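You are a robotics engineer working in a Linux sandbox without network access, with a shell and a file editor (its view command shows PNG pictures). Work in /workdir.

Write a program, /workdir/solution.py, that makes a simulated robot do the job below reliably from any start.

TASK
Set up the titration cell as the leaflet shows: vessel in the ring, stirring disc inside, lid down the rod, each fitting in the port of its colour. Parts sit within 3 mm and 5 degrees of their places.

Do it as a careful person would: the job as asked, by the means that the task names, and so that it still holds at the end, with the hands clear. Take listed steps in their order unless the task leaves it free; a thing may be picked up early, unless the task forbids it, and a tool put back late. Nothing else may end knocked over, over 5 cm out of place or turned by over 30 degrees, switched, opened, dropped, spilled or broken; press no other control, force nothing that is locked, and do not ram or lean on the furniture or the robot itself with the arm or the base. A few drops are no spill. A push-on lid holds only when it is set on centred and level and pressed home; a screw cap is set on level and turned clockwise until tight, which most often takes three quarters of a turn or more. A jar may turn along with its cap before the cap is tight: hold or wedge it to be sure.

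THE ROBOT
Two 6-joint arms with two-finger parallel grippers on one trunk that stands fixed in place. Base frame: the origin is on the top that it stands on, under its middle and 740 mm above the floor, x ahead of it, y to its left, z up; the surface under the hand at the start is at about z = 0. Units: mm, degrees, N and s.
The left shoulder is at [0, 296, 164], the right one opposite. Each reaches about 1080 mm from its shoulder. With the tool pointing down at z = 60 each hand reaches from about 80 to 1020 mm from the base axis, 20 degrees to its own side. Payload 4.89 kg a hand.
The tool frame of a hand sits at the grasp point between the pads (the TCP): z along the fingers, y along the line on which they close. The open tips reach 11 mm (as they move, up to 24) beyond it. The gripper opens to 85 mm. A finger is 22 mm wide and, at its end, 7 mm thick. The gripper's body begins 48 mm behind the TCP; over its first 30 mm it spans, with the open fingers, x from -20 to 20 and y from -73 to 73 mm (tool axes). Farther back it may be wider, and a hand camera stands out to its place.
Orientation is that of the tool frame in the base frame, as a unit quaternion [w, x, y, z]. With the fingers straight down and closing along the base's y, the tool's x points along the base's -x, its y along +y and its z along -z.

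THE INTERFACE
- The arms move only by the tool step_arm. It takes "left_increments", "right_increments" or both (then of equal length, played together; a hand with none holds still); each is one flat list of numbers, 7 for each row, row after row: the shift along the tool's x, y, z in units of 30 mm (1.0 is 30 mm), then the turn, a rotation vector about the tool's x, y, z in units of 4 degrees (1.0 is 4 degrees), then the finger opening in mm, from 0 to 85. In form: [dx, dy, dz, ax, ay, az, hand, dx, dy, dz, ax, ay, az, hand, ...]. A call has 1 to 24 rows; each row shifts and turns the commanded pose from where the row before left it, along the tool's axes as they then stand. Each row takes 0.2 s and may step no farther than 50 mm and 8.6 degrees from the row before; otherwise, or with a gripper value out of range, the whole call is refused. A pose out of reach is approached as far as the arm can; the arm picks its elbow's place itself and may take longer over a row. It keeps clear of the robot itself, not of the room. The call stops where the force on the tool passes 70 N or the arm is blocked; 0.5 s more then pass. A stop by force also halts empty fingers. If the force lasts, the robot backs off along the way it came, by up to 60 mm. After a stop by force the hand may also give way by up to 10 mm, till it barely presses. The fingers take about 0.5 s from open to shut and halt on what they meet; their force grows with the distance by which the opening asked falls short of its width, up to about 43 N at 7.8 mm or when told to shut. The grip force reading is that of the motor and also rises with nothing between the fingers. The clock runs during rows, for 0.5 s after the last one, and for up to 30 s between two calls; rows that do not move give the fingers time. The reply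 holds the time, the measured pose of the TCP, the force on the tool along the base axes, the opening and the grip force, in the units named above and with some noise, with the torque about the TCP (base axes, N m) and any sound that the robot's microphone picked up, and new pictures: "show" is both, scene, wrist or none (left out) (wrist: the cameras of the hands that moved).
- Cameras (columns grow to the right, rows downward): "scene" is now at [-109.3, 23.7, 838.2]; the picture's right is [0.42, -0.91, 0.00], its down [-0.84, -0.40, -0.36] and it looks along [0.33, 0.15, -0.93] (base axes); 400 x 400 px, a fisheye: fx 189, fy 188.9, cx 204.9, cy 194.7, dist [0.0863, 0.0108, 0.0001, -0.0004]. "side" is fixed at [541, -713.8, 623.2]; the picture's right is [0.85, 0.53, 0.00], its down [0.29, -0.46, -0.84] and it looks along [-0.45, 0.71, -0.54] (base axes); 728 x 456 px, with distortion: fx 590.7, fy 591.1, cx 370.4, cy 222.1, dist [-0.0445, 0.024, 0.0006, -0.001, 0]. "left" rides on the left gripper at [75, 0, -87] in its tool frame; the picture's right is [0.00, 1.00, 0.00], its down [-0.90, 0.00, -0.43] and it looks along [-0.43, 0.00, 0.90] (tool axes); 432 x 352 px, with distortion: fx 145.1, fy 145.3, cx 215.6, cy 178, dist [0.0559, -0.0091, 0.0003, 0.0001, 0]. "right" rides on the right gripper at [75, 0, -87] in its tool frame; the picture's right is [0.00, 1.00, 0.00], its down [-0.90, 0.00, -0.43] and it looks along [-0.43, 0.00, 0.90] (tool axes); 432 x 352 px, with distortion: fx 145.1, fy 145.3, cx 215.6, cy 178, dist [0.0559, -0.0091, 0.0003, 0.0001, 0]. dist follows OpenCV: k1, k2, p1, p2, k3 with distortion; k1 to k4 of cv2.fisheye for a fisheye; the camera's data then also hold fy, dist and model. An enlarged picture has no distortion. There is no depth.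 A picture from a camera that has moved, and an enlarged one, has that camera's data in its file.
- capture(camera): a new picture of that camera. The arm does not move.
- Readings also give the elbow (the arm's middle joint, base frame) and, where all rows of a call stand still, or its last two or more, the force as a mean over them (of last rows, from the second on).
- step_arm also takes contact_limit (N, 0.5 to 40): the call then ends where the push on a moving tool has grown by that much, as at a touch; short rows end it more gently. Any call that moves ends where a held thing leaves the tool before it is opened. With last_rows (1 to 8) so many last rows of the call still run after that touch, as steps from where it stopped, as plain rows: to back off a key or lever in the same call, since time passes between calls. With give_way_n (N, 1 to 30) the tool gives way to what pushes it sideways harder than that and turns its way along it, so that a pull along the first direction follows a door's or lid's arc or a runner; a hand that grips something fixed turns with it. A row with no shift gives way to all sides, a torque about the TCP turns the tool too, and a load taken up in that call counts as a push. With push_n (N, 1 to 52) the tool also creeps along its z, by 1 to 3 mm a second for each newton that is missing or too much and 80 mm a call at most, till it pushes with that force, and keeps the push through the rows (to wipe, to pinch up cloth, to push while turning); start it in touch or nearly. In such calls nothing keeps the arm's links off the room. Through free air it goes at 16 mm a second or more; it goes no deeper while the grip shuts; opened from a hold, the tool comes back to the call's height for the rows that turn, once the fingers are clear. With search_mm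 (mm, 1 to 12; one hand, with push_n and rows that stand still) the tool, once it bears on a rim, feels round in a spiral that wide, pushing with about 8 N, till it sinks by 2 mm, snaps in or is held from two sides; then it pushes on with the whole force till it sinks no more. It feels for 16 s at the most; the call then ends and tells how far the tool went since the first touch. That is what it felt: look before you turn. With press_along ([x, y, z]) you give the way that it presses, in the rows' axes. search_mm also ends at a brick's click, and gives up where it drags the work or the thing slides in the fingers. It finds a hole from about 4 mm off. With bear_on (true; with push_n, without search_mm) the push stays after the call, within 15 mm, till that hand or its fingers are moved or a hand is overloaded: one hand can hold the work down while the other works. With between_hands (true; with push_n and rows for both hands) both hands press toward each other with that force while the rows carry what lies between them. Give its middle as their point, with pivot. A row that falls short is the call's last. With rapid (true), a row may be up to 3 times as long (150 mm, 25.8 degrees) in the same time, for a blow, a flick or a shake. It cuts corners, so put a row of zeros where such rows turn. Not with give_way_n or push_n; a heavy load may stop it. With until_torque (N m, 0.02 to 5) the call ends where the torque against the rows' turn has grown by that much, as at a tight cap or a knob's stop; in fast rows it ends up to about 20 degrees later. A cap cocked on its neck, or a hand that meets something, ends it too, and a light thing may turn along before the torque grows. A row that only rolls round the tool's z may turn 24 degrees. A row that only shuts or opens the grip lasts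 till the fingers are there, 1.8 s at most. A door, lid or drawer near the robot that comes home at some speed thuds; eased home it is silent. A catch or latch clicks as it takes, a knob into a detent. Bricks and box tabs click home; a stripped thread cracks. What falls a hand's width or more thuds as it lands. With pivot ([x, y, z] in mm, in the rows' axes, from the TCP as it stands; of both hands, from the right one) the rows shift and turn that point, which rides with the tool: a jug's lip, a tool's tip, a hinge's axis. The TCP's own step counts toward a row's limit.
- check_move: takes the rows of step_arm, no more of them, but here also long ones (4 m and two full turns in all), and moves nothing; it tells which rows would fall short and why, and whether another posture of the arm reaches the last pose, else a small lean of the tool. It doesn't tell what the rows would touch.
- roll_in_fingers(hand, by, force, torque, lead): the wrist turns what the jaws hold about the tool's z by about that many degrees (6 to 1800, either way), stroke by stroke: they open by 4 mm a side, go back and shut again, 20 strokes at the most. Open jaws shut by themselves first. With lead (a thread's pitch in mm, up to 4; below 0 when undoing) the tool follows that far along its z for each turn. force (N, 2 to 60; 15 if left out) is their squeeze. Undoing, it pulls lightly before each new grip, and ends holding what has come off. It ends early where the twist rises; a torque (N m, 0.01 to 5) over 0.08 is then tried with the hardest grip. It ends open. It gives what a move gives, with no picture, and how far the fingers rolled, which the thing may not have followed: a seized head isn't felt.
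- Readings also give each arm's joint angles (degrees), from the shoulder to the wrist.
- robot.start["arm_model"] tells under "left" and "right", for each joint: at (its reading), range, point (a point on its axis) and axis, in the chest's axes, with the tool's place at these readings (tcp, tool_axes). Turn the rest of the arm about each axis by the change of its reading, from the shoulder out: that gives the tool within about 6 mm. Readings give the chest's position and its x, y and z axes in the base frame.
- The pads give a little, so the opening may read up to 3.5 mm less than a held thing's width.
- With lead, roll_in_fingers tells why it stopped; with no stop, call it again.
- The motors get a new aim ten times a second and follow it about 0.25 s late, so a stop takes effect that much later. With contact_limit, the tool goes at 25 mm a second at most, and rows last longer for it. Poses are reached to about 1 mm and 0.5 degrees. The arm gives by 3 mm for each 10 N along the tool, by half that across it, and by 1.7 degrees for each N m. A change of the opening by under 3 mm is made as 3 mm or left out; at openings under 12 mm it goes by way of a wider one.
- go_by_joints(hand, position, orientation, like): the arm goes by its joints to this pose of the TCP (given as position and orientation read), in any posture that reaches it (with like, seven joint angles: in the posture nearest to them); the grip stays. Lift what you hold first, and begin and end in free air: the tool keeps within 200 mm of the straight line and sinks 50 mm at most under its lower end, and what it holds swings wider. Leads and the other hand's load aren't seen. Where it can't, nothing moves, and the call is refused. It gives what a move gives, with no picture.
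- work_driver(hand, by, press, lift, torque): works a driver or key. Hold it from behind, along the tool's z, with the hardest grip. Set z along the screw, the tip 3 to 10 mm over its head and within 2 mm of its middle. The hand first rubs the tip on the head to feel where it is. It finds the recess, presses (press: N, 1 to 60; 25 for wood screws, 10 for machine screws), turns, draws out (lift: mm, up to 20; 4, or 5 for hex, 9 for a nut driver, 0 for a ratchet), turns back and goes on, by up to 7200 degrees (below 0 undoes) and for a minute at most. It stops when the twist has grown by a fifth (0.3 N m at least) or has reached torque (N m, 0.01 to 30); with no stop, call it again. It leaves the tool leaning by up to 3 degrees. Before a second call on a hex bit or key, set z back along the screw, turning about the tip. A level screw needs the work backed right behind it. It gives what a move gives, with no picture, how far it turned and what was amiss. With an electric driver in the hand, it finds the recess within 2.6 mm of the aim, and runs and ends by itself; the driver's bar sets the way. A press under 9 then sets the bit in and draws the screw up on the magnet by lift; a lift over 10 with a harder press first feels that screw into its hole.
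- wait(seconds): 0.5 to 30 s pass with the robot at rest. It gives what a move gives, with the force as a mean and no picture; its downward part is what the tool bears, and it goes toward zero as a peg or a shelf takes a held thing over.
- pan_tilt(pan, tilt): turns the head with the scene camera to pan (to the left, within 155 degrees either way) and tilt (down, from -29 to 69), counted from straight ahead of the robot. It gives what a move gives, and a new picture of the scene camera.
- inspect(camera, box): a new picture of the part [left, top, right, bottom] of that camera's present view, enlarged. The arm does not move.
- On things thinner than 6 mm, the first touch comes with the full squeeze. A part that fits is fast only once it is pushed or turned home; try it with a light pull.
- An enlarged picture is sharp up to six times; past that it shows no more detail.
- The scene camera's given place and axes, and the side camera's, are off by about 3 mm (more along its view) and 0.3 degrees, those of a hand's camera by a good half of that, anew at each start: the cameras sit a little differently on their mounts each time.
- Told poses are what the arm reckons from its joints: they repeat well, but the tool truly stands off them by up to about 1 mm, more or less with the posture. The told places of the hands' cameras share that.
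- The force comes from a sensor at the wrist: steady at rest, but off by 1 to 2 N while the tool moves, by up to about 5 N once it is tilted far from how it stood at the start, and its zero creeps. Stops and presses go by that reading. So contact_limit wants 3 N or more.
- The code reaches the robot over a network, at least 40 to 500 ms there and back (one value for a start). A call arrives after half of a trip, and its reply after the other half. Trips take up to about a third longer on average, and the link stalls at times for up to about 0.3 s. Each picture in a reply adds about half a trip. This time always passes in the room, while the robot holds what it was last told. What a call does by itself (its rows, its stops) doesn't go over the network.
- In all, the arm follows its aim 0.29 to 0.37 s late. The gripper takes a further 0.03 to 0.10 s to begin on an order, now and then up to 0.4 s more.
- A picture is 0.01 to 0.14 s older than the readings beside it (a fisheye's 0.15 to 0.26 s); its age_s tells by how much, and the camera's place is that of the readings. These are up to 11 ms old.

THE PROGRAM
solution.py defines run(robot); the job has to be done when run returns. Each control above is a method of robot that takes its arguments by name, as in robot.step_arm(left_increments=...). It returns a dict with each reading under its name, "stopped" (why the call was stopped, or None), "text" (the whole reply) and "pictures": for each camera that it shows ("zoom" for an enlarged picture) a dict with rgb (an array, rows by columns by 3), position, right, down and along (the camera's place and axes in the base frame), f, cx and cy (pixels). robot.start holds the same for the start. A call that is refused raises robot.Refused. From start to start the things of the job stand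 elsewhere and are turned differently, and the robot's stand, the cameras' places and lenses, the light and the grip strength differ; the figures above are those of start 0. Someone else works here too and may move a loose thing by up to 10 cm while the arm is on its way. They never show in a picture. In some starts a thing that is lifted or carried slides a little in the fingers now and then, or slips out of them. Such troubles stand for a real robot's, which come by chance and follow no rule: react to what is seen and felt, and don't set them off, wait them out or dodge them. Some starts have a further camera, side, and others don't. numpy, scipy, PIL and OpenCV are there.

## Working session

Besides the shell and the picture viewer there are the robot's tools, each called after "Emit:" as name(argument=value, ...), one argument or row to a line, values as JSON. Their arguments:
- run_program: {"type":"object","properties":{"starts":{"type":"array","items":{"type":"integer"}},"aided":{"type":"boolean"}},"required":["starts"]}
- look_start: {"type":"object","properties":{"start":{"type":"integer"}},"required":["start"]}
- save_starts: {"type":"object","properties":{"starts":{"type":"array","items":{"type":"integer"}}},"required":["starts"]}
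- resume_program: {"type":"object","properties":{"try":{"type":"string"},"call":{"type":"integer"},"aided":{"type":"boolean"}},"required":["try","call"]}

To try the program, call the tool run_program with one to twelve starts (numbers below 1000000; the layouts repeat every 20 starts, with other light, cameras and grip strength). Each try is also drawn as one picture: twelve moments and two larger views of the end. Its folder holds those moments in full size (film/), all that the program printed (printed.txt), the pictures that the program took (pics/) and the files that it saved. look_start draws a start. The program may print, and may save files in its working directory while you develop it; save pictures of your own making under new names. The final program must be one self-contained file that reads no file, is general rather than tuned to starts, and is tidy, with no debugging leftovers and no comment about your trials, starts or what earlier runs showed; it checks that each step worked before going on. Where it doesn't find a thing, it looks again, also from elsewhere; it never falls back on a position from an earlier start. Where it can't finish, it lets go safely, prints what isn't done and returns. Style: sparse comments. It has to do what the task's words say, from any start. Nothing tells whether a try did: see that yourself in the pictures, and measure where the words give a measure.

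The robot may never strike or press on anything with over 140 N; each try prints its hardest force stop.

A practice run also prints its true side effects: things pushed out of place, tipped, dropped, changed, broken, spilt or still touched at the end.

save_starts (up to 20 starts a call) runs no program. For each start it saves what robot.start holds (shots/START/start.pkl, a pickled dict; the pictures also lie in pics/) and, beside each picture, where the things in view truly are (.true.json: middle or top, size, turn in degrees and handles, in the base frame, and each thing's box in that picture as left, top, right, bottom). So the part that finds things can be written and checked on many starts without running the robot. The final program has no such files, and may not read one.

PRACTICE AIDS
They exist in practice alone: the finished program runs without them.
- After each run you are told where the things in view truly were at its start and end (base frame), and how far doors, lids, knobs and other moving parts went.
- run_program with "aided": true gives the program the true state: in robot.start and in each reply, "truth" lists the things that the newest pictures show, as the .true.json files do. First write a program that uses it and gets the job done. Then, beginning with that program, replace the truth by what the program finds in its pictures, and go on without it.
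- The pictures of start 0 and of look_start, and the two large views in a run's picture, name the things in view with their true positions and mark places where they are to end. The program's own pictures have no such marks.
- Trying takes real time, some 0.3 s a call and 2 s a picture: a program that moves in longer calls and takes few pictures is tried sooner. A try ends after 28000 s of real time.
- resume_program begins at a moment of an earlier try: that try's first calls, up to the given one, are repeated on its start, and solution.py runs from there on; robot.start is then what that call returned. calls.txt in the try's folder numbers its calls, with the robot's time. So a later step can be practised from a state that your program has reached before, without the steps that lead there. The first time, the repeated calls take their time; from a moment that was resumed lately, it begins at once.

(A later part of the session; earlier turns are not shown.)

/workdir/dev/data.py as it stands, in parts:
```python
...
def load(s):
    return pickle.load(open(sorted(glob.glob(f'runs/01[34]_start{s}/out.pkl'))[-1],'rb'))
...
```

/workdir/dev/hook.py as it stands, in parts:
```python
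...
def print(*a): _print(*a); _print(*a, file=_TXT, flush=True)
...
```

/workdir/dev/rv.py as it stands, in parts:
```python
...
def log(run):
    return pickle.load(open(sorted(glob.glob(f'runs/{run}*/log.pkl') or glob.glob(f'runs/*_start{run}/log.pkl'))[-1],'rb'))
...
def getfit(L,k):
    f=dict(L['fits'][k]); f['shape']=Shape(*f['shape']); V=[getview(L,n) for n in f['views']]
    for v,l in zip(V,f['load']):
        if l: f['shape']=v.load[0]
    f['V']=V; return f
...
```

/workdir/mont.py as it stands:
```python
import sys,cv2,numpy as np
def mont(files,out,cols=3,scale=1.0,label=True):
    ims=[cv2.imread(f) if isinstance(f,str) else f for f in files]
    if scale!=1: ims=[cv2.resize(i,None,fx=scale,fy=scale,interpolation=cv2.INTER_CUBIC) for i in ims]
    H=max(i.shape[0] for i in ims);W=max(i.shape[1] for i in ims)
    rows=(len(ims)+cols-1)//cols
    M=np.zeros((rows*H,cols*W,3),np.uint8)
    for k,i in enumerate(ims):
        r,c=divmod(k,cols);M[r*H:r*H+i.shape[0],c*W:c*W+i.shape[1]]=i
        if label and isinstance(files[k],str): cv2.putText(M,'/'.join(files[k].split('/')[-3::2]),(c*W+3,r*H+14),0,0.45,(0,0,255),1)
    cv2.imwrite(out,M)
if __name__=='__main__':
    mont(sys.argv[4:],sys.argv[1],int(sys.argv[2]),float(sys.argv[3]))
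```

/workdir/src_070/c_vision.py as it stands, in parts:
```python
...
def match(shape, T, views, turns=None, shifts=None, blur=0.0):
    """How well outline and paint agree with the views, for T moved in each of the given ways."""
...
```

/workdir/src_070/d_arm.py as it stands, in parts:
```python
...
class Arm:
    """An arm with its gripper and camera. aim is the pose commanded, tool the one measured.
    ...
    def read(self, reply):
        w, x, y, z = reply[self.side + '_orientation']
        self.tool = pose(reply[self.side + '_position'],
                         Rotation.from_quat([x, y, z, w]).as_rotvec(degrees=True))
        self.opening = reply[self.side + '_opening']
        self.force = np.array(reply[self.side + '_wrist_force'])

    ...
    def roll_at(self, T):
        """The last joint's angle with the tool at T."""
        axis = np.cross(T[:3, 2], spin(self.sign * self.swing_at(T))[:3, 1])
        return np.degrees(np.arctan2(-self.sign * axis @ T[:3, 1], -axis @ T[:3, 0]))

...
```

Emit:
run_program(
  starts=[100,101,103,107,108,109,111,114,115,116,117,102],
)

```text
start 100: the program ran to its end; ended at 671 s after 383 calls; force stops 0; side effects: none; picture: runs/071_start100/film.png
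truly, at the start (base frame, mm): titration stand middle [287.0, -49.0, 80.0], turned -96.0 degrees; titration vessel middle [302.0, 262.0, 48.0], turned -74.0 degrees; stirring disc middle [234.0, 328.0, 11.0], turned 167.0 degrees; cell lid middle [272.0, 139.0, 22.0], turned 152.0 degrees; septum plug middle [275.0, -266.0, 76.0], turned -76.0 degrees; dosing tip middle [254.0, -185.0, 61.0], turned -76.0 degrees; platinum electrode middle [285.0, -307.0, 69.0], turned -76.0 degrees; drying tube middle [264.0, -226.0, 102.0], turned -76.0 degrees; titration cell leaflet middle [546.0, 41.0, 133.0], turned -89.0 degrees; lens wipe box middle [590.0, -510.0, 35.0], turned -97.0 degrees; cell parts holder middle [246.0, 212.0, 4.0], turned -98.0 degrees
truly, at the end (base frame, mm): titration stand middle [287.0, -49.0, 80.0], turned -96.0 degrees; titration vessel middle [272.0, -48.0, 86.0], turned -125.0 degrees; stirring disc middle [272.0, -47.0, 55.0], turned -81.0 degrees; cell lid middle [293.0, -50.0, 133.0], turned -95.0 degrees; septum plug middle [261.0, -35.0, 140.0], turned 9.0 degrees; dosing tip middle [258.0, -60.0, 125.0], turned -51.0 degrees; platinum electrode middle [286.0, -37.0, 133.0], turned -67.0 degrees; drying tube middle [283.0, -62.0, 166.0], turned -6.0 degrees; lens wipe box middle [590.0, -510.0, 35.0], turned -97.0 degrees
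lid: it slipped out of the fingers
The cell is set up.
views 110 cpu 58

start 101: the program ran to its end; ended at 509 s after 369 calls; force stops 0; side effects: none; picture: runs/071_start101/film.png
truly, at the start (base frame, mm): titration stand middle [323.0, -80.0, 80.0], turned 44.0 degrees; titration vessel middle [375.0, 277.0, 46.0], turned 40.0 degrees; stirring disc middle [299.0, 222.0, 13.0], turned -88.0 degrees; cell lid middle [329.0, 117.0, 22.0], turned 52.0 degrees; septum plug middle [302.0, -312.0, 76.0], turned -88.0 degrees; dosing tip middle [298.0, -228.0, 61.0], turned -88.0 degrees; platinum electrode middle [303.0, -354.0, 69.0], turned -88.0 degrees; drying tube middle [300.0, -270.0, 102.0], turned -88.0 degrees; titration cell leaflet middle [550.0, -23.0, 133.0], turned -94.0 degrees; lens wipe box middle [640.0, -560.0, 35.0], turned -97.0 degrees; fitting holder middle [297.0, -291.0, 37.0], turned -88.0 degrees; cell parts holder middle [339.0, 163.0, 4.0], turned -88.0 degrees
truly, at the end (base frame, mm): titration stand middle [323.0, -80.0, 80.0], turned 44.0 degrees; titration vessel middle [334.0, -90.0, 86.0], turned -22.0 degrees; stirring disc middle [333.0, -91.0, 55.0], turned -101.0 degrees; cell lid middle [319.0, -75.0, 133.0], turned 45.0 degrees; septum plug middle [334.0, -107.0, 140.0], turned 1.0 degrees; dosing tip middle [352.0, -90.0, 125.0], turned -103.0 degrees; platinum electrode middle [317.0, -90.0, 133.0], turned -105.0 degrees; drying tube middle [335.0, -72.0, 166.0], turned -58.0 degrees
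lid: it slipped out of the fingers
The cell is set up.
views 107 cpu 49

start 103: the program ran to its end; ended at 497 s after 315 calls; force stops 0; side effects: none; picture: runs/071_start103/film.png
truly, at the start (base frame, mm): titration stand middle [353.0, -49.0, 80.0], turned -113.0 degrees; titration vessel middle [376.0, 301.0, 46.0], turned -47.0 degrees; stirring disc middle [283.0, 251.0, 13.0], turned -92.0 degrees; cell lid middle [325.0, 118.0, 22.0], turned -80.0 degrees; septum plug middle [311.0, -348.0, 76.0], turned -115.0 degrees; dosing tip middle [347.0, -272.0, 61.0], turned -115.0 degrees; platinum electrode middle [293.0, -386.0, 69.0], turned -115.0 degrees; drying tube middle [329.0, -310.0, 102.0], turned -115.0 degrees; titration cell leaflet middle [590.0, -25.0, 133.0], turned -94.0 degrees; lens wipe box middle [640.0, -560.0, 35.0], turned -97.0 degrees; cell parts holder middle [320.0, 190.0, 4.0], turned -92.0 degrees; fitting holder middle [317.0, -327.0, 37.0], turned -115.0 degrees
truly, at the end (base frame, mm): titration stand middle [353.0, -49.0, 80.0], turned -113.0 degrees; titration vessel middle [341.0, -43.0, 86.0], turned -102.0 degrees; stirring disc middle [340.0, -43.0, 55.0], turned -110.0 degrees; cell lid middle [361.0, -51.0, 133.0], turned -114.0 degrees; septum plug middle [335.0, -26.0, 140.0], turned -125.0 degrees; dosing tip middle [325.0, -48.0, 125.0], turned -95.0 degrees; platinum electrode middle [358.0, -36.0, 133.0], turned -94.0 degrees; drying tube middle [347.0, -59.0, 166.0], turned -50.0 degrees
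The cell is set up.
views 91 cpu 41

start 107: the program ran to its end; ended at 623 s after 400 calls; force stops 0; side effects: none; picture: runs/071_start107/film.png
truly, at the start (base frame, mm): titration stand middle [307.0, -170.0, 80.0], turned 106.0 degrees; titration vessel middle [303.0, 218.0, 48.0], turned -102.0 degrees; stirring disc middle [239.0, 232.0, 13.0], turned -102.0 degrees; cell lid middle [294.0, 101.0, 22.0], turned 114.0 degrees; septum plug middle [307.0, -420.0, 76.0], turned -95.0 degrees; dosing tip middle [314.0, -336.0, 61.0], turned -95.0 degrees; platinum electrode middle [303.0, -461.0, 69.0], turned -95.0 degrees; drying tube middle [311.0, -378.0, 102.0], turned -95.0 degrees; titration cell leaflet middle [534.0, -131.0, 133.0], turned -85.0 degrees; lens wipe box middle [590.0, -610.0, 35.0], turned -97.0 degrees; cell parts holder middle [263.0, 165.0, 4.0], turned -102.0 degrees; fitting holder middle [305.0, -398.0, 37.0], turned -95.0 degrees
truly, at the end (base frame, mm): titration stand middle [306.0, -96.0, 80.0], turned 101.0 degrees; titration vessel middle [319.0, -94.0, 86.0], turned -135.0 degrees; stirring disc middle [320.0, -94.0, 55.0], turned -129.0 degrees; cell lid middle [298.0, -98.0, 133.0], turned 101.0 degrees; septum plug middle [334.0, -104.0, 140.0], turned 6.0 degrees; dosing tip middle [329.0, -80.0, 125.0], turned 81.0 degrees; platinum electrode middle [309.0, -109.0, 133.0], turned -23.0 degrees; drying tube middle [304.0, -84.0, 166.0], turned 21.0 degrees; label tape roll middle [590.0, 390.0, 10.0], turned -90.0 degrees; titration cell leaflet middle [534.0, -131.0, 133.0], turned -85.0 degrees
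Not done: centring the stirring disc
views 115 cpu 56

start 108: the program ran to its end; ended at 522 s after 351 calls; force stops 0; side effects: none; picture: runs/071_start108/film.png
truly, at the start (base frame, mm): titration stand middle [335.0, 46.0, 80.0], turned -177.0 degrees; titration vessel middle [341.0, 409.0, 48.0], turned -105.0 degrees; stirring disc middle [277.0, 427.0, 13.0], turned -105.0 degrees; cell lid middle [337.0, 274.0, 22.0], turned 39.0 degrees; septum plug middle [317.0, -181.0, 76.0], turned -76.0 degrees; dosing tip middle [296.0, -99.0, 61.0], turned -76.0 degrees; platinum electrode middle [327.0, -221.0, 69.0], turned -76.0 degrees; drying tube middle [307.0, -140.0, 102.0], turned -76.0 degrees; titration cell leaflet middle [558.0, 166.0, 133.0], turned -97.0 degrees; fitting holder middle [308.0, -161.0, 37.0], turned -76.0 degrees; lens wipe box middle [640.0, -410.0, 35.0], turned -97.0 degrees; cell parts holder middle [298.0, 359.0, 4.0], turned -105.0 degrees
truly, at the end (base frame, mm): titration stand middle [335.0, 46.0, 80.0], turned -177.0 degrees; titration vessel middle [336.0, 60.0, 86.0], turned -178.0 degrees; stirring disc middle [336.0, 60.0, 55.0], turned 3.0 degrees; cell lid middle [336.0, 38.0, 133.0], turned -178.0 degrees; septum plug middle [348.0, 73.0, 140.0], turned -106.0 degrees; dosing tip middle [323.0, 72.0, 125.0], turned -147.0 degrees; platinum electrode middle [348.0, 47.0, 133.0], turned 16.0 degrees; drying tube middle [323.0, 47.0, 166.0], turned -104.0 degrees; lens wipe box middle [640.0, -410.0, 35.0], turned -97.0 degrees; titration cell leaflet middle [558.0, 166.0, 133.0], turned -97.0 degrees
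stirring disc: it slipped out of the fingers
The cell is set up.
views 103 cpu 58

start 109: the program ran to its end; ended at 650 s after 386 calls; force stops 0; side effects: none; picture: runs/071_start109/film.png
truly, at the start (base frame, mm): titration stand middle [318.0, -27.0, 80.0], turned 105.0 degrees; titration vessel middle [224.0, 282.0, 48.0], turned 107.0 degrees; stirring disc middle [315.0, 264.0, 13.0], turned 12.0 degrees; cell lid middle [246.0, 150.0, 18.0], turned -105.0 degrees; septum plug middle [234.0, -249.0, 76.0], turned -90.0 degrees; dosing tip middle [235.0, -165.0, 61.0], turned -90.0 degrees; platinum electrode middle [234.0, -291.0, 69.0], turned -90.0 degrees; drying tube middle [234.0, -207.0, 102.0], turned -90.0 degrees; lens wipe box middle [590.0, -510.0, 35.0], turned -97.0 degrees; titration cell leaflet middle [532.0, 36.0, 133.0], turned -86.0 degrees
truly, at the end (base frame, mm): titration stand middle [318.0, -26.0, 80.0], turned 105.0 degrees; titration vessel middle [332.0, -22.0, 86.0], turned 92.0 degrees; stirring disc middle [332.0, -22.0, 55.0], turned 9.0 degrees; cell lid middle [311.0, -28.0, 133.0], turned 105.0 degrees; septum plug middle [348.0, -31.0, 140.0], turned -134.0 degrees; dosing tip middle [341.0, -7.0, 125.0], turned -44.0 degrees; platinum electrode middle [323.0, -38.0, 133.0], turned -73.0 degrees; drying tube middle [317.0, -14.0, 166.0], turned 0.0 degrees; lens wipe box middle [590.0, -510.0, 35.0], turned -97.0 degrees
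Not done: centring the stirring disc
views 108 cpu 51

start 111: the program ran to its end; ended at 769 s after 396 calls; force stops 0; side effects: none; picture: runs/071_start111/film.png
truly, at the start (base frame, mm): titration stand middle [225.0, -16.0, 80.0], turned 146.0 degrees; titration vessel middle [264.0, 278.0, 48.0], turned 78.0 degrees; stirring disc middle [188.0, 327.0, 10.0], turned 23.0 degrees; cell lid middle [188.0, 151.0, 22.0], turned -66.0 degrees; septum plug middle [207.0, -311.0, 76.0], turned -93.0 degrees; dosing tip middle [212.0, -227.0, 61.0], turned -93.0 degrees; platinum electrode middle [205.0, -353.0, 69.0], turned -93.0 degrees; drying tube middle [210.0, -269.0, 102.0], turned -93.0 degrees; titration cell leaflet middle [455.0, 0.0, 133.0], turned -98.0 degrees; lens wipe box middle [540.0, -510.0, 35.0], turned -97.0 degrees
truly, at the end (base frame, mm): titration stand middle [263.0, -59.0, 80.0], turned 149.0 degrees; titration vessel middle [270.0, -46.0, 86.0], turned 2.0 degrees; stirring disc middle [269.0, -46.0, 55.0], turned 31.0 degrees; cell lid middle [259.0, -64.0, 133.0], turned 150.0 degrees; septum plug middle [287.0, -41.0, 140.0], turned -120.0 degrees; dosing tip middle [265.0, -29.0, 125.0], turned 160.0 degrees; platinum electrode middle [274.0, -63.0, 133.0], turned -28.0 degrees; drying tube middle [252.0, -50.0, 166.0], turned -123.0 degrees; lens wipe box middle [540.0, -510.0, 35.0], turned -97.0 degrees
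stirring disc: it slipped out of the fingers
The cell is set up.
views 118 cpu 69

start 114: the program ran to its end; ended at 566 s after 386 calls; force stops 0; side effects: none; picture: runs/071_start114/film.png
truly, at the start (base frame, mm): titration stand middle [185.0, -19.0, 80.0], turned -172.0 degrees; titration vessel middle [269.0, 330.0, 48.0], turned 120.0 degrees; stirring disc middle [195.0, 288.0, 13.0], turned 50.0 degrees; cell lid middle [251.0, 161.0, 22.0], turned -106.0 degrees; septum plug middle [222.0, -263.0, 76.0], turned -101.0 degrees; dosing tip middle [238.0, -180.0, 61.0], turned -101.0 degrees; platinum electrode middle [213.0, -304.0, 69.0], turned -101.0 degrees; drying tube middle [230.0, -221.0, 102.0], turned -101.0 degrees; titration cell leaflet middle [456.0, 64.0, 133.0], turned -84.0 degrees; lens wipe box middle [540.0, -510.0, 35.0], turned -97.0 degrees; fitting holder middle [222.0, -241.0, 37.0], turned -101.0 degrees
truly, at the end (base frame, mm): titration stand middle [185.0, -19.0, 80.0], turned -172.0 degrees; titration vessel middle [184.0, -5.0, 86.0], turned 47.0 degrees; stirring disc middle [184.0, -5.0, 55.0], turned 29.0 degrees; cell lid middle [187.0, -26.0, 133.0], turned -173.0 degrees; septum plug middle [195.0, 9.0, 140.0], turned -110.0 degrees; dosing tip middle [170.0, 6.0, 125.0], turned -140.0 degrees; platinum electrode middle [198.0, -16.0, 133.0], turned -5.0 degrees; drying tube middle [173.0, -19.0, 166.0], turned -95.0 degrees; lens wipe box middle [540.0, -510.0, 35.0], turned -97.0 degrees
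The cell is set up.
views 112 cpu 56

start 115: the program ran to its end; ended at 467 s after 315 calls; force stops 0; side effects: none; picture: runs/071_start115/film.png
truly, at the start (base frame, mm): titration stand middle [342.0, 77.0, 80.0], turned 66.0 degrees; titration vessel middle [344.0, 412.0, 48.0], turned -33.0 degrees; stirring disc middle [272.0, 406.0, 13.0], turned -100.0 degrees; cell lid middle [371.0, 309.0, 22.0], turned -97.0 degrees; septum plug middle [349.0, -150.0, 76.0], turned -56.0 degrees; dosing tip middle [302.0, -80.0, 61.0], turned -56.0 degrees; platinum electrode middle [372.0, -184.0, 69.0], turned -56.0 degrees; drying tube middle [326.0, -115.0, 102.0], turned -56.0 degrees; titration cell leaflet middle [593.0, 28.0, 133.0], turned -87.0 degrees; fitting holder middle [334.0, -134.0, 37.0], turned -56.0 degrees; lens wipe box middle [640.0, -410.0, 35.0], turned -97.0 degrees; cell parts holder middle [299.0, 340.0, 4.0], turned -100.0 degrees; label tape roll middle [640.0, 590.0, 10.0], turned -90.0 degrees
truly, at the end (base frame, mm): titration stand middle [342.0, 77.0, 80.0], turned 66.0 degrees; titration vessel middle [355.0, 72.0, 86.0], turned -102.0 degrees; stirring disc middle [354.0, 72.0, 55.0], turned -151.0 degrees; cell lid middle [336.0, 81.0, 133.0], turned 67.0 degrees; septum plug middle [363.0, 56.0, 140.0], turned 10.0 degrees; dosing tip middle [372.0, 79.0, 125.0], turned 40.0 degrees; platinum electrode middle [340.0, 66.0, 133.0], turned -82.0 degrees; drying tube middle [350.0, 89.0, 166.0], turned -34.0 degrees; lens wipe box middle [640.0, -410.0, 35.0], turned -97.0 degrees
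The cell is set up.
views 91 cpu 42

start 116: the program ran to its end; ended at 471 s after 317 calls; force stops 0; side effects: none; picture: runs/071_start116/film.png
truly, at the start (base frame, mm): titration stand middle [239.0, -67.0, 80.0], turned -68.0 degrees; titration vessel middle [330.0, 220.0, 48.0], turned -34.0 degrees; stirring disc middle [235.0, 211.0, 13.0], turned -89.0 degrees; cell lid middle [315.0, 83.0, 22.0], turned -172.0 degrees; septum plug middle [287.0, -311.0, 76.0], turned -90.0 degrees; dosing tip middle [286.0, -227.0, 61.0], turned -90.0 degrees; platinum electrode middle [287.0, -353.0, 69.0], turned -90.0 degrees; drying tube middle [286.0, -269.0, 102.0], turned -90.0 degrees; titration cell leaflet middle [509.0, -129.0, 133.0], turned -94.0 degrees; lens wipe box middle [590.0, -560.0, 35.0], turned -97.0 degrees; cell parts holder middle [274.0, 152.0, 4.0], turned -89.0 degrees; fitting holder middle [282.0, -290.0, 37.0], turned -90.0 degrees
truly, at the end (base frame, mm): titration stand middle [239.0, -67.0, 80.0], turned -68.0 degrees; titration vessel middle [226.0, -73.0, 86.0], turned -42.0 degrees; stirring disc middle [227.0, -72.0, 55.0], turned -115.0 degrees; cell lid middle [246.0, -64.0, 133.0], turned -69.0 degrees; septum plug middle [210.0, -65.0, 140.0], turned 21.0 degrees; dosing tip middle [218.0, -88.0, 125.0], turned -39.0 degrees; platinum electrode middle [233.0, -56.0, 133.0], turned -39.0 degrees; drying tube middle [242.0, -79.0, 166.0], turned 22.0 degrees; label tape roll middle [590.0, 440.0, 10.0], turned -90.0 degrees
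The cell is set up.
views 91 cpu 46

start 117: the program ran to its end; ended at 457 s after 315 calls; force stops 0; side effects: none; picture: runs/071_start117/film.png
truly, at the start (base frame, mm): titration stand middle [343.0, -113.0, 80.0], turned 70.0 degrees; titration vessel middle [346.0, 266.0, 48.0], turned 56.0 degrees; stirring disc middle [288.0, 183.0, 13.0], turned 112.0 degrees; cell lid middle [314.0, 80.0, 19.0], turned -155.0 degrees; septum plug middle [294.0, -369.0, 76.0], turned -84.0 degrees; dosing tip middle [285.0, -285.0, 61.0], turned -84.0 degrees; platinum electrode middle [299.0, -410.0, 69.0], turned -84.0 degrees; drying tube middle [289.0, -327.0, 102.0], turned -84.0 degrees; titration cell leaflet middle [569.0, -120.0, 133.0], turned -83.0 degrees; lens wipe box middle [640.0, -560.0, 35.0], turned -97.0 degrees; cell parts holder middle [299.0, 194.0, 4.0], turned -80.0 degrees
truly, at the end (base frame, mm): titration stand middle [343.0, -113.0, 80.0], turned 70.0 degrees; titration vessel middle [356.0, -118.0, 86.0], turned 7.0 degrees; stirring disc middle [357.0, -118.0, 55.0], turned 87.0 degrees; cell lid middle [336.0, -110.0, 133.0], turned 70.0 degrees; septum plug middle [364.0, -133.0, 140.0], turned 5.0 degrees; dosing tip middle [372.0, -110.0, 125.0], turned 55.0 degrees; platinum electrode middle [341.0, -125.0, 133.0], turned -50.0 degrees; drying tube middle [349.0, -102.0, 166.0], turned -3.0 degrees
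The cell is set up.
views 91 cpu 44

start 102: the program ran to its end; ended at 449 s after 317 calls; force stops 0; side effects: none; picture: runs/071_start102/film.png
truly, at the start (base frame, mm): titration stand middle [343.0, -50.0, 80.0], turned 19.0 degrees; titration vessel middle [361.0, 283.0, 48.0], turned -113.0 degrees; stirring disc middle [280.0, 253.0, 13.0], turned 61.0 degrees; cell lid middle [293.0, 121.0, 22.0], turned -115.0 degrees; septum plug middle [308.0, -312.0, 76.0], turned -104.0 degrees; dosing tip middle [329.0, -231.0, 61.0], turned -104.0 degrees; platinum electrode middle [298.0, -353.0, 69.0], turned -104.0 degrees; drying tube middle [319.0, -272.0, 102.0], turned -104.0 degrees; titration cell leaflet middle [583.0, 35.0, 133.0], turned -89.0 degrees; lens wipe box middle [640.0, -560.0, 35.0], turned -97.0 degrees; fitting holder middle [310.0, -291.0, 37.0], turned -104.0 degrees; cell parts holder middle [298.0, 203.0, 4.0], turned -100.0 degrees
truly, at the end (base frame, mm): titration stand middle [343.0, -50.0, 80.0], turned 19.0 degrees; titration vessel middle [348.0, -63.0, 86.0], turned -154.0 degrees; stirring disc middle [349.0, -63.0, 55.0], turned 33.0 degrees; cell lid middle [341.0, -42.0, 133.0], turned 20.0 degrees; septum plug middle [341.0, -78.0, 140.0], turned -114.0 degrees; dosing tip middle [365.0, -70.0, 125.0], turned -128.0 degrees; platinum electrode middle [333.0, -55.0, 133.0], turned 21.0 degrees; drying tube middle [356.0, -46.0, 166.0], turned -84.0 degrees
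The cell is set up.
views 91 cpu 42
```

```bash
cd /workdir; for s in 107 109; do echo == $s; grep -n "disc\|coax\|plan_tipping" runs/071_start$s/log.txt | grep -v " rock \|scan" | cut -c1-170; done
```

```text
== 107
25:[ 84   144] locate stirring disc [238.3 231.9   9.9   0.    0.    0. ] g0.94 #120 (3.8s)
26:[ 85   144] plan_grasp stirring disc bite 6.5 tool [238.3 231.9  35.7] tilt 0 lean 0 roll -14 swing -16/60 (2.0s)
29:[ 92   164] take stirring disc opening 21.2 held [  0.6   0.   26.2  46.4 173.8  -0.2] (0.0s)
39:[108   185] lower stirring disc left 0.6 xy [0.3 0.2] F [-0.9, -0.2, 0.9] (0.0s)
42:[116   194] offset_from_seat stirring disc [-2.  -2.8  0.4  0.   0.  -0. ] g0.86 #140 (0.7s)
43:[117   194] plan_tipping lift 72 roll 130 dir [-0.  -0.4 -0.9] (0.9s)
46:[126   215] coax_disc (array([-0.4, -0.6,  0.2]), 0.84, 40) (0.7s)
53:[140   236] offset_from_seat stirring disc None g0.38 #174 (0.6s)
54:[141   236] plan_tipping lift 72 roll 130 dir [-0.  -0.4 -0.9] (0.9s)
56:[148   252] coax_disc (array([-0.4, -0.6,  0.1]), 0.85, 45) (0.3s)
63:[162   272] offset_from_seat stirring disc None g0.39 #197 (0.6s)
64:[163   272] plan_tipping lift 72 roll 130 dir [-0.  -0.4 -0.9] (0.9s)
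66:[170   288] coax_disc (array([-0.5, -0.3,  0.2]), 0.85, 50) (0.3s)
73:[184   309] offset_from_seat stirring disc None g0.34 #220 (0.6s)
180:Not done: centring the stirring disc
== 109
25:[ 68   118] locate stirring disc [315.1 264.7   9.7   0.    0.    0. ] g0.91 #108 (3.7s)
26:[ 69   118] plan_grasp stirring disc bite 6.5 tool [315.1 264.7  35.4] tilt 0 lean 0 roll -40 swing -5/60 (2.8s)
29:[ 76   142] take stirring disc opening 22.0 held [   0.2    0.    25.8  -68.8 -166.1    0.2] (0.0s)
39:[ 92   164] lower stirring disc left 0.2 xy [0.1 0.1] F [0.1, -0.2, 0.7] (0.0s)
42:[100   174] offset_from_seat stirring disc [ 2.5 -3.9 -0.1 -0.   0.  -0. ] g0.76 #128 (0.7s)
43:[101   174] plan_tipping lift 52 roll -113 dir [ 0.4  0.1 -0.9] (1.0s)
47:[112   200] coax_disc (array([ 0.3, -0.5,  0.3]), 0.86, 33) (1.0s)
54:[126   222] offset_from_seat stirring disc None g0.40 #173 (0.7s)
55:[127   222] plan_tipping lift 52 roll -113 dir [ 0.4  0.1 -0.9] (0.9s)
57:[134   238] coax_disc (array([ 0.1, -0.4,  0.1]), 0.88, 38) (0.3s)
64:[148   261] offset_from_seat stirring disc None g0.45 #196 (0.7s)
65:[149   261] plan_tipping lift 52 roll -113 dir [ 0.4  0.1 -0.9] (0.9s)
67:[156   277] coax_disc (array([ 0.1, -0.4,  0.3]), 0.87, 43) (0.3s)
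74:[170   299] offset_from_seat stirring disc None g0.45 #219 (0.6s)
182:Not done: centring the stirring disc
```

```bash
cd /workdir && cat src/c_vision.py; cat dev/rv.py
```

```text
# ------------------------------------------------------------------ vision

HUES = {'red': (4, 16), 'yellow': (42, 14), 'green': (128, 30), 'teal': (187, 16),
        'blue': (221, 12), 'tray': (207, 22)}


def camera_pose(picture):
    axes = np.array([picture[k] for k in ('right', 'down', 'along')], float)
    return pose(picture['position'], turn_of(axes.T))


class View:
    """An undistorted picture, with its camera and the hand and load in front of it."""

    def __init__(self, picture, arm):
        self.told = camera_pose(picture)
        self.camera = self.told @ arm.correction
        self.f = picture['f']
        self.centre = np.array([picture['cx'], picture['cy']])
        self.rgb = cv2.GaussianBlur(picture['rgb'].astype(np.float32), (0, 0), 0.8)
        self.white, self.tool, self.opening = arm.white, arm.tool, arm.opening
        self.load = (arm.part.shaded, arm.tool @ arm.held) if arm.part else None
        self.maps = {}

    def project(self, points):
        c = apply(inv(self.camera), points)
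        return c[..., :2] / np.maximum(c[..., 2:], 1.0) * self.f + self.centre

    def inside(self, uv, margin=3):
        rows, columns = self.rgb.shape[:2]
        return ((uv > margin) & (uv < (columns - 1 - margin, rows - 1 - margin))).all(-1)

    def normals(self, points, tangents):
        t = unit(self.project(points + 0.05 * tangents) - self.project(points))
        return np.stack([t[..., 1], -t[..., 0]], -1)

    def scale(self, T):
        return self.f / max(apply(inv(self.camera), T[:3, 3])[2], 1.0)

    def sample(self, name, uv, blur=0):
        blur = int(round(blur))
        if (name, blur) not in self.maps:
            image = self.maps.get((name, 0))
            if image is None:
                image = self.maps[name, 0] = self.make_map(name).astype(np.float32)
            if blur:
                self.maps[name, blur] = cv2.GaussianBlur(image, (0, 0), blur)
        return cv2.remap(self.maps[name, blur], uv.astype(np.float32), None, cv2.INTER_LINEAR)

    def make_map(self, name):
        if name == 'rgb':
            return self.rgb
        if name == 'edge':
            gx, gy = (cv2.Sobel(self.rgb, -1, i, 1 - i, scale=0.125) for i in (1, 0))
            xx, yy, xy = (gx * gx).sum(2), (gy * gy).sum(2), (gx * gy).sum(2)
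            floor = 6 * np.median(xx + yy) + 3
            return np.dstack([xx - yy, 2 * xy]) / (xx + yy + floor)[..., None]
        rgb = self.rgb / self.white
        if name == 'light':
            return rgb.min(2) / np.percentile(rgb.max(2), 90)
        r, g, b = rgb.transpose(2, 0, 1)
        level = rgb.max(2) + 30
        if name == 'glass':
            tint = (g - 0.45 * r - 0.55 * b) / level
            return np.clip((tint - 0.008) / 0.025, 0, 1) * (b > 0.72 * g)
        u, v = r - (g + b) / 2, (g - b) * 0.866
        chroma = np.hypot(u, v) / level
        hue, width = HUES[name]
        off = np.abs(wrap(np.degrees(np.arctan2(v, u)) - hue))
        return np.clip(2 * (1 - off / width) + 0.5, 0, 1) * np.clip((chroma - 0.04) / 0.11, 0, 1)

    def past_hand(self, points):
        """Which points the hand does not hide."""
        back = inv(self.tool)
        start = apply(back, self.camera[:3, 3])
        way = apply(back, points) - start
        low, high = hand_boxes(self.opening)[:-1].transpose(1, 0, 2)
        a, b = ((side - start) / (way[:, None] + 1e-9) for side in (low, high))
        enter, leave = np.minimum(a, b).max(2), np.maximum(a, b).min(2)
        return ~((enter < leave) & (leave > 0) & (enter < 0.99)).any(1)

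    def past_load(self, points):
        if not self.load:
            return np.ones(len(points), bool)
        shape, back = self.load[0], inv(self.load[1])
        return ~shape.hides(apply(back, points), apply(back, self.camera[:3, 3]))

    def outline(self, shape, T):
        """The points and tangents of the shape's edges that this view should show."""
        points, tangents = shape.outline(apply(inv(T), self.camera[:3, 3]))
        points, tangents = apply(T, points), tangents @ T[:3, :3].T
        keep = self.past_hand(points)
        if self.load and self.load[0] is not shape:
            keep &= self.past_load(points)
        return points[keep], tangents[keep]

    def shows(self, shape, T):
        return len(self.outline(shape, T)[0]) > 0.3 * len(shape.edges)

    def edge_support(self, uv, normals, blur):
        e = self.sample('edge', uv, blur)
        nx, ny = normals[..., 0], normals[..., 1]
        return e[..., 0] * (nx * nx - ny * ny) + e[..., 1] * 2 * nx * ny

    def nearest_edges(self, uv, normals, reach):
        """Distance along each normal to the best edge, and how far to trust it."""
        t = np.arange(-2 * reach - 1, 2 * reach + 1.1, 0.5)
        profile = self.sample('rgb', uv[:, None] + t[:, None] * normals[:, None])
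        slope = norm(profile[:, 2:] - profile[:, :-2], axis=2)
        a, b, c = slope[:, :-2], slope[:, 1:-1], slope[:, 2:]
        merit = np.sqrt(b) * ((b >= a) & (b >= c)) * np.exp(-0.5 * (t[2:-2] / reach) ** 2)
        k, i = np.arange(len(uv)), merit.argmax(1)
        a, b, c = a[k, i], b[k, i], c[k, i]
        offset = t[i + 2] + np.clip(0.25 * (a - c) / np.minimum(a - 2 * b + c, -1e-6), -0.5, 0.5)
        trust = self.edge_support((uv + offset[:, None] * normals)[None], normals, 0)[0]
        valid = (merit[k, i] > 0) & self.inside(uv, 2 * reach + 2)
        return offset, valid * np.clip(trust, 0, 1) ** 2


def match(shape, T, views, turns=None, shifts=None, blur=0.0):
    """How well outline and paint agree with the views, for T moved in each of the given ways."""
    if turns is None:
        turns, shifts = np.eye(3)[None], np.zeros((1, 3))

    def pixels(view, points):
        return view.project(points @ turns.transpose(0, 2, 1) + shifts[:, None])

    def mean(samples, full):
        samples = np.hstack([np.zeros((len(shifts), 0))] + samples)
        return samples.sum(1) / max(samples.shape[1], 0.25 * full * len(views))

    edges, paint = [], np.zeros(len(shifts))
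    for view in views:
        points, tangents = view.outline(shape, T)
        if len(points):
            edges.append(view.edge_support(pixels(view, points), view.normals(points, tangents),
                                           blur * view.scale(T)))
    for colour, spots, weight in shape.paint:
        spots = apply(T, spots)
        shown = [(view, spots[view.past_load(spots)]) for view in views]
        paint += weight * mean([view.sample(colour, pixels(view, points), blur * view.scale(T) / 2)
                                for view, points in shown if len(points)], len(spots))
    return mean(edges, len(shape.edges)), paint


def motions(frame, deltas):
    """Shifts and turns (rows of six) along and about the axes of a frame, as rigid motions."""
    axes, pivot = frame[:3, :3], frame[:3, 3]
    turns = Rotation.from_rotvec(deltas[:, 3:] @ axes.T, degrees=True).as_matrix()
    return turns, pivot + deltas[:, :3] @ axes.T - turns @ pivot


def moved_by(T, frame, delta):
    return frame @ pose(delta[:3], delta[3:]) @ inv(frame) @ T


def search(shape, T, views, frame, spread, count=400, rounds=7):
    """Cross-entropy search for the best match around T."""
    random = np.random.default_rng(0)
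    spread = np.array(spread, float)
    total, root = np.zeros(6), np.diag(spread)
    for _ in range(rounds):
        steps = random.standard_normal((count, 6)) @ root
        steps[0] = 0
        sigma = steps.std(0)
        blur = np.clip(0.3 * sigma[:3].max(), 0.2, 2.0)
        edge, paint = match(shape, T, views, *motions(frame, steps), blur=blur)
        far = (((total + steps) / (spread + 1e-6)) ** 2).sum(1)
        best = steps[np.argsort(-(edge * (1 + blur) + 0.5 * paint - 0.002 * far))[:count // 25]]
        step = (best.mean(0) + best[0]) / 2
        T, total = moved_by(T, frame, step), total + step
        root = np.linalg.qr(np.vstack([(best - step) / np.sqrt(len(best)), 0.3 * root]), mode='r')
    return T


def refine(shape, T, views, frame, spread, start=None, mount=None):
    """Least-squares fit of the outline to the edges; with mount, of the camera's seat too."""
    prior = np.r_[np.array(spread, float), np.zeros(6) if mount is None else mount] + 1e-4
    total = np.zeros(12)
    if start is not None:
        gone = inv(frame) @ T @ inv(start) @ frame
        total[:6] = np.r_[gone[:3, 3], turn_of(gone)]
    wide = [] if mount is None else [9, 9, 7, 7, 5, 5, 4]
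    for reach in wide + [3, 3, 2, 2, 1.5, 1.5, 1.2, 1.2]:
        H, g = np.diag(prior ** -2), -total / prior ** 2
        for view in views:
            points, tangents = view.outline(shape, T)
            if not len(points):
                continue
            uv, normals = view.project(points), view.normals(points, tangents)
            offset, weight = view.nearest_edges(uv, normals, reach)
            weight = weight / (1 + (2 * offset / reach) ** 2)
            c = apply(inv(view.camera), points)
            pull = np.c_[normals, -(normals * c[:, :2]).sum(1) / c[:, 2]] * view.f / c[:, 2:]
            along = pull @ view.camera[:3, :3].T @ frame[:3, :3]
            about = np.radians(np.cross(apply(inv(frame), points), along))
            J = np.c_[along, about, -pull, -np.radians(np.cross(c, pull))]
            H += J.T @ (J * weight[:, None])
            g += J.T @ (offset * weight)
        step = np.linalg.solve(H, g)
        T, total = moved_by(T, frame, step[:6]), total + step
        if mount is not None:
            for view in views:
                view.camera = view.camera @ pose(step[6:9], step[9:])
    return T


def fit(shape, T, views, spread, frame=None):
    """The best pose near T and its grade. The spread is in the frame's axes."""
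    if frame is None:
        frame = pose(apply(T, shape.middle))
    found = search(shape, T, views, frame, spread)
    found = refine(shape, found, views, frame, spread, start=T)
    return found, grade(shape, found, views)


def grade(shape, T, views):
    edge, paint = match(shape, T, views)
    return float(edge[0] * (np.clip(paint[0] / 0.7, 0, 1) if shape.paint else 1))


def candidates(shape, rests, views, allowed, keep=6):
    """The best matches anywhere on the table, for a thing in one of its resting poses."""
    steps = np.arange(-24, 24, 3.0)
    shifts = np.array([(x, y, 0) for x in steps for y in steps])
    turns = np.tile(np.eye(3), (len(shifts), 1, 1))
    tiles = np.array([(x, y, 0) for x in range(60, 680, 48) for y in range(-640, 660, 48)], float)
    found = []
    for rest in rests:
        colour, spots, _ = shape.paint[0]
        key = apply(rest, spots[0]) + tiles[:, None] + shifts
        pixels = [view.project(key) for view in views]
        shown = np.array([view.inside(uv) for view, uv in zip(views, pixels)]).mean(2) > 0.3
        for i in np.flatnonzero(shown.sum(0) >= min(2, len(views))):
            seen = [(view, uv[i:i + 1]) for view, uv, ok in zip(views, pixels, shown[:, i]) if ok]
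            if np.mean([v.sample(colour, uv, 1) for v, uv in seen], 0).max() < 0.45:
                continue
            T = pose(tiles[i]) @ rest
            edge, paint = match(shape, T, [view for view, _ in seen], turns, shifts, blur=1.5)
            value = (np.maximum(edge, 0) + 0.1) * paint * allowed(apply(T, shape.middle) + shifts)
            found.append((value.max(), pose(shifts[value.argmax()]) @ T))
    chosen = []
    for value, T in sorted(found, key=lambda f: -f[0]):
        near = sum(norm(apply(T, shape.middle) - apply(U, shape.middle)) < 25 for U in chosen)
        if value > 0 and near < 2 and len(chosen) < keep:
            chosen.append(T)
    return chosen


def bright_spots(views, height, spared):
    """Places lighter than their surroundings, but for so many sixteenths of these; best first."""
    places = grid(np.arange(60, 600, 2.5), np.arange(-600, 600, 2.5), height)
    steps = circle(8, 0, 16)[:, :2].round().astype(int)
    total = count = 0
    for view in views:
        uv = view.project(places)
        light, shown = view.sample('light', uv, 1), view.inside(uv, 16)
        around = np.sort([np.roll(light, step, (0, 1)) for step in steps], 0)[-1 - spared]
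        total, count = total + shown * np.tanh(3 * (light / (around + 0.01) - 1)), count + shown
    score = cv2.GaussianBlur(total / np.maximum(count, 2), (0, 0), 1.5)
    score, places = score[12:-12, 12:-12], places[12:-12, 12:-12]
    peaks = (score > 0.2) & (score == cv2.dilate(score, np.ones((15, 15))))
    return places[peaks][np.argsort(-score[peaks])]


def coloured_spots(views, colour, screen, T):
    """Places of this colour, up to the rack's height and not behind the screen at T; best first."""
    xs, ys = np.arange(100, 560, 3.0), np.arange(-560, 560, 3.0)
    places = np.vstack([grid(xs, ys, z) for z in np.arange(8, RACK_TOP + 12, 7.0)])
    samples = np.array([view.sample(colour, view.project(places), 3) for view in views])
    some = samples.max(0) > 0.2
    places, samples = places[some], samples[:, some]
    shown = np.array([view.inside(view.project(places))
                      & ~screen.hides(apply(inv(T), places), apply(inv(T), view.camera[:3, 3]))
                      for view in views])
    score = (shown * samples).sum(0) / (shown.sum(0) + 1)
    spots = []
    while score.max(initial=0) > 0.1 and len(spots) < 3:
        spots.append(places[score.argmax()])
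        score[norm(places[:, :2] - spots[-1][:2], axis=1) < 30] = 0
    return spots


def on_tray(place, reach, step, views, margin=0):
    """Points on the tray's top round a place, with so much bare tray about each."""
    steps = np.arange(-reach, reach + 1, step)
    points = grid(place[0] + steps, place[1] + steps, TRAY_TOP).reshape(-1, 3)
    about = points[:, None] + np.vstack([circle(margin, 0, 12), circle(margin / 2, 0, 6)])
    seen = np.max([view.sample('tray', view.project(about), 1) for view in views], 0)
    return points[seen.min(1) > 0.35]


def best_fit(shape, guesses, views, spread):
    return max((fit(shape, T, views, spread) for T in guesses), key=lambda found: found[1])


def showing(views, point):
    return [view for view in views if view.inside(view.project(point), 12)] or views


def best_heading(shape, T, views):
    turned = [T @ spin(angle) for angle in range(0, 360, 2)]
    return max(turned, key=lambda T: np.dot((1, 0.25), match(shape, T, views, blur=0.7))[0])


"""Replay helpers: rv.py RUN fit-numbers... draws overlays"""
import sys,pickle,glob,types; sys.path.insert(0,'.')
from mont import mont
import numpy as np, cv2
np.set_printoptions(precision=2, suppress=True, linewidth=170)
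exec(''.join(open(f).read() for f in sorted(glob.glob('src/*.py'))))
BY={p.name:p for p in PARTS}
def vec(T): return np.r_[T[:3,3],turn_of(T)]
def log(run):
    return pickle.load(open(sorted(glob.glob(f'runs/{run}*/log.pkl') or glob.glob(f'runs/*_start{run}/log.pkl'))[-1],'rb'))
def getview(L,n):
    d=L['views'][n]; pic=dict(d['picture']); pic['rgb']=cv2.imdecode(d['png'],1)
    arm=types.SimpleNamespace(correction=d['correction'],white=d['white'],tool=d['tool'],opening=d['opening'],part=BY.get(d['part']),held=d['held'])
    v=View(pic,arm); v.raw=pic['rgb']; v.d=d; return v
def getfit(L,k):
    f=dict(L['fits'][k]); f['shape']=Shape(*f['shape']); V=[getview(L,n) for n in f['views']]
    for v,l in zip(V,f['load']):
        if l: f['shape']=v.load[0]
    f['V']=V; return f
def overlay(v,items,s=1.5,crop=None,text=None):
    im=cv2.resize(v.raw[...,::-1],None,fx=s,fy=s,interpolation=cv2.INTER_CUBIC); U=[]
    for shape,T in items:
        P,_=v.outline(shape,T)
        for u in (v.project(P)+.5)*s-.5: cv2.circle(im,(int(round(u[0])),int(round(u[1]))),1,(255,0,255),-1); U.append(u)
    if crop and len(U):
        U=np.array(U); c=(U.min(0)+U.max(0))/2; im=cv2.getRectSubPix(im,(crop,crop),tuple(c))
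    if text: cv2.putText(im,text,(4,16),0,.55,(0,0,255),2)
    return im
if __name__=='__main__':
    ims=[]
    for a in sys.argv[1:]:
        run,ks=a.split(':'); L=log(run)
        for k in ks.split(','):
            if k[0]=='v': ims.append(overlay(getview(L,int(k[1:])),[],1.2,text=f'{run} {k}')); continue
            f=getfit(L,int(k))
            for v,n in list(zip(f['V'],f['views']))[-2:]: ims.append(overlay(v,[(f['shape'],f['T'])],1.2,text=f"{run} #{k} v{n} {f['who']} {f['g']:.2f}"))
    mont(ims,'v/a.png',min(4,len(ims)) if len(ims)!=6 else 3)
```

```bash
cd /workdir && python dev/rv.py 071_start107:140,174 071_start109:128,173; sed -n 39,56p runs/071_start107/log.txt | cut -c1-170
```

```text
[108   185] lower stirring disc left 0.6 xy [0.3 0.2] F [-0.9, -0.2, 0.9] (0.0s)
[109   186] release 25.5 -> 25.3 (0.0s)
[116   194]   fit#132 find_cell v[37, 38] g0.78 at [318.7 -93.9   0. ] tilt 0.0 hd 100.7 moved [0.1 0.1 0. ]
[116   194] offset_from_seat stirring disc [-2.  -2.8  0.4  0.   0.  -0. ] g0.86 #140 (0.7s)
[117   194] plan_tipping lift 72 roll 130 dir [-0.  -0.4 -0.9] (0.9s)
[122   210] take vessel opening 60.0 held [-25.9   0.   59.6  20.5 154.    4.4] (0.0s)
[125   215] rock 15.4 dwell 0 from (array([-1.6, -2.4,  0.2]), 0.86, 39) (0.0s)
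[126   215] coax_disc (array([-0.4, -0.6,  0.2]), 0.84, 40) (0.7s)
[129   224] play stopped in row 4 (left hand): TOUCH {'contact_limit': 4} at [319.3 -92.6 111.2] F [0.1, 0.8, 1.0] (0.0s)
[129   224] lower vessel left 0.2 xy [ 0.5 -0.2] F [0.1, 0.8, 1.0] (0.0s)
[130   225] release 82 -> 82.1 (0.0s)
[136   232]   fit#163 find_cell v[41, 42] g0.86 at [318.9 -94.1   0. ] tilt 0.0 hd 101.0 moved [ 0.2 -0.2  0. ]
[136   232] offset_from_seat vessel [-0.4  0.3  0.1 -0.  -0.  -0. ] g0.84 #165 (0.3s)
[140   236]   fit#166 find_cell v[43, 44] g0.80 at [318.8 -94.6   0. ] tilt 0.0 hd 100.5 moved [-0.1 -0.5  0. ]
[140   236] offset_from_seat stirring disc None g0.38 #174 (0.6s)
[141   236] plan_tipping lift 72 roll 130 dir [-0.  -0.4 -0.9] (0.9s)
[146   249] take vessel opening 59.6 held [-26.4   0.   59.5  20.2 153.8   4.5] (0.0s)
[148   252] coax_disc (array([-0.4, -0.6,  0.1]), 0.85, 45) (0.3s)
```

View /workdir/v/a.png

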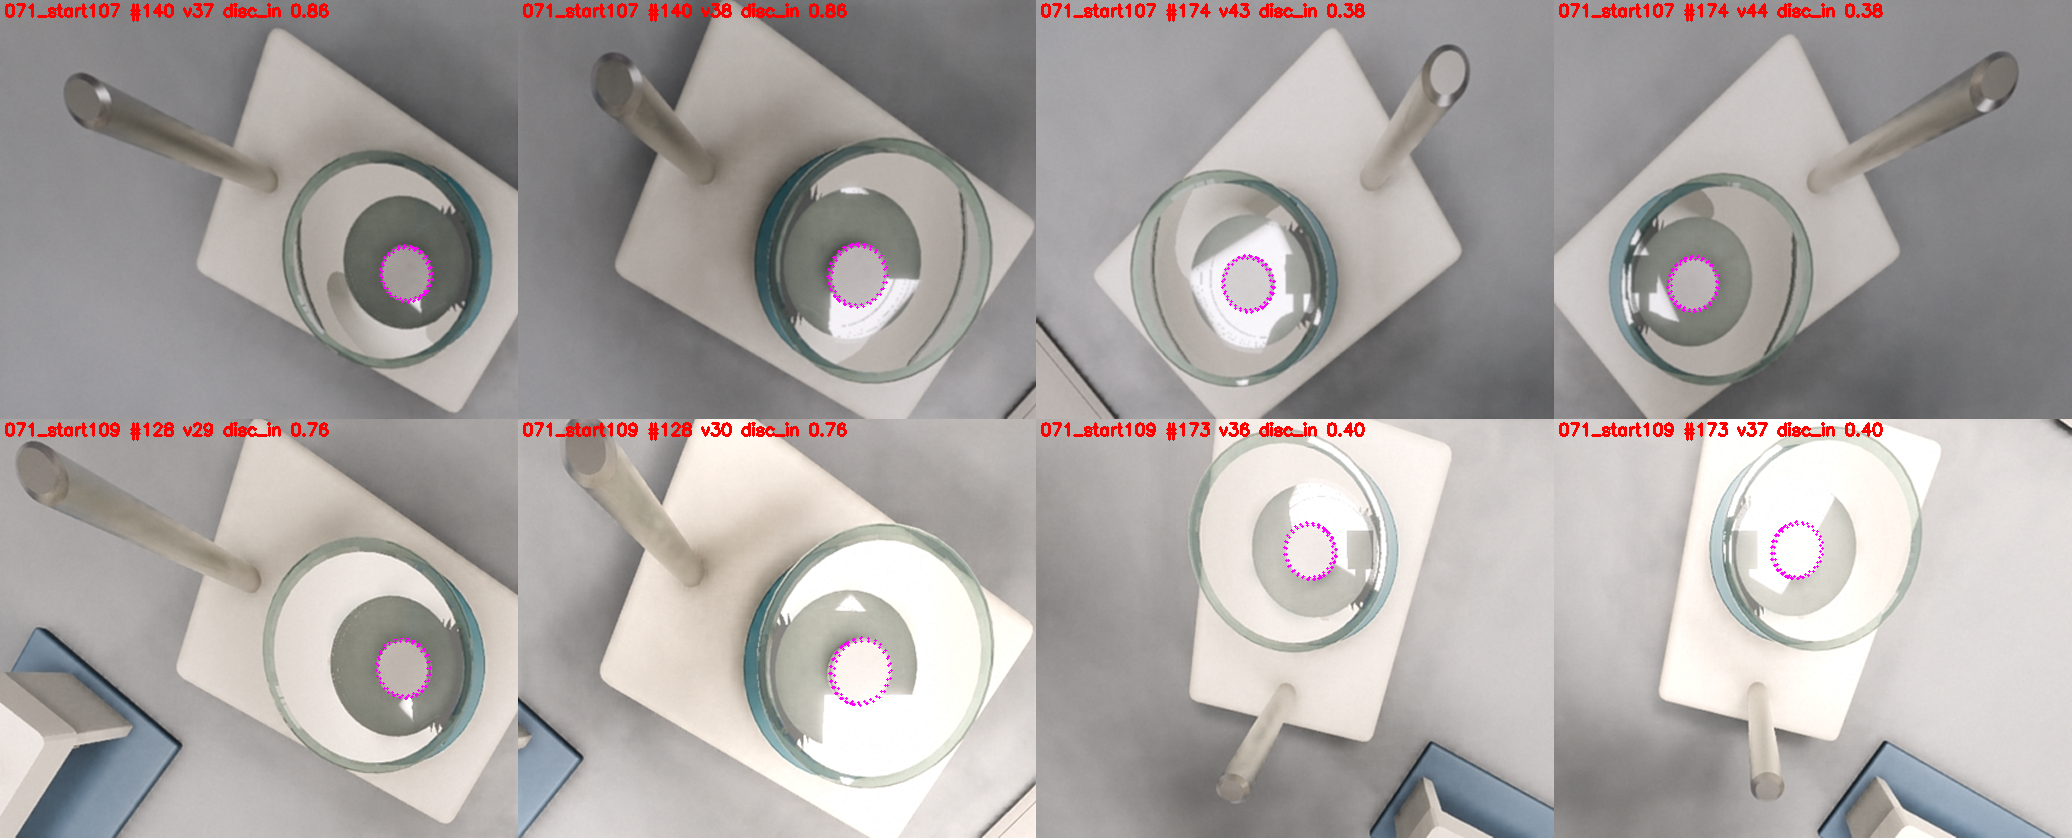

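```bash
cd /workdir && cat > dev/t30.py <<'E'
exec(open('dev/rv.py').read().split("if __name__")[0])
import re
class R: pass
rows=[]
for d in sorted(glob.glob('runs/0[4-7]*/log.pkl')):
    L=pickle.load(open(d,'rb')); seen={}
    for k,f in enumerate(L['fits']):
        if f['who'] in('disc_in','_disc_in') and len(f['views'])==2 and f['shape'][2]:
            key=tuple(f['views'])
            if key not in seen or f['g']>L['fits'][seen[key]]['g']: seen[key]=k
    for key,k in seen.items():
        f=getfit(L,k); v=f['V'][0]
        if f['T'][2,3]<40: continue
        a=Arm.__new__(Arm); a.side=v.d['side']; a.sign=1 if a.side=='left' else -1; a.foot=np.array([60,420*a.sign])
        e,p=match(f['shape'],f['T'],f['V'])
        rows.append((a.roll_at(v.tool),f['g'],e[0],p[0],d.split('/')[1],k))
for r in sorted(rows): print('%5.0f g%.2f e%.2f p%.2f %s #%d'%r)
E
python dev/t30.py > /tmp/t30.txt; wc -l /tmp/t30.txt; python - <<'E'
import numpy as np,re
R=[l.split() for l in open('/tmp/t30.txt')]
A=np.array([[float(r[0]),float(r[1][1:]),float(r[2][1:]),float(r[3][1:])] for r in R])
ok=A[:,2]>0.5
for lo in range(-135,135,15):
    m=ok&(A[:,0]>=lo)&(A[:,0]<lo+15)
    if m.any(): print(lo,m.sum(),'g min %.2f med %.2f'%(A[m,1].min(),np.median(A[m,1])),'e min %.2f'%A[m,2].min(),'p min %.2f med %.2f'%(A[m,3].min(),np.median(A[m,3])))
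print([' '.join(r) for r,o in zip(R,ok) if not o])
E
```

```text
0 /tmp/t30.txtTraceback (most recent call last):
  File "/workdir/dev/t30.py", line 7, in <module>
    for k,f in enumerate(L['fits']):
                         ~^^^^^^^^
KeyError: 'fits'
Traceback (most recent call last):
  File "<stdin>", line 4, in <module>
IndexError: too many indices for array: array is 1-dimensional, but 2 were indexed
```

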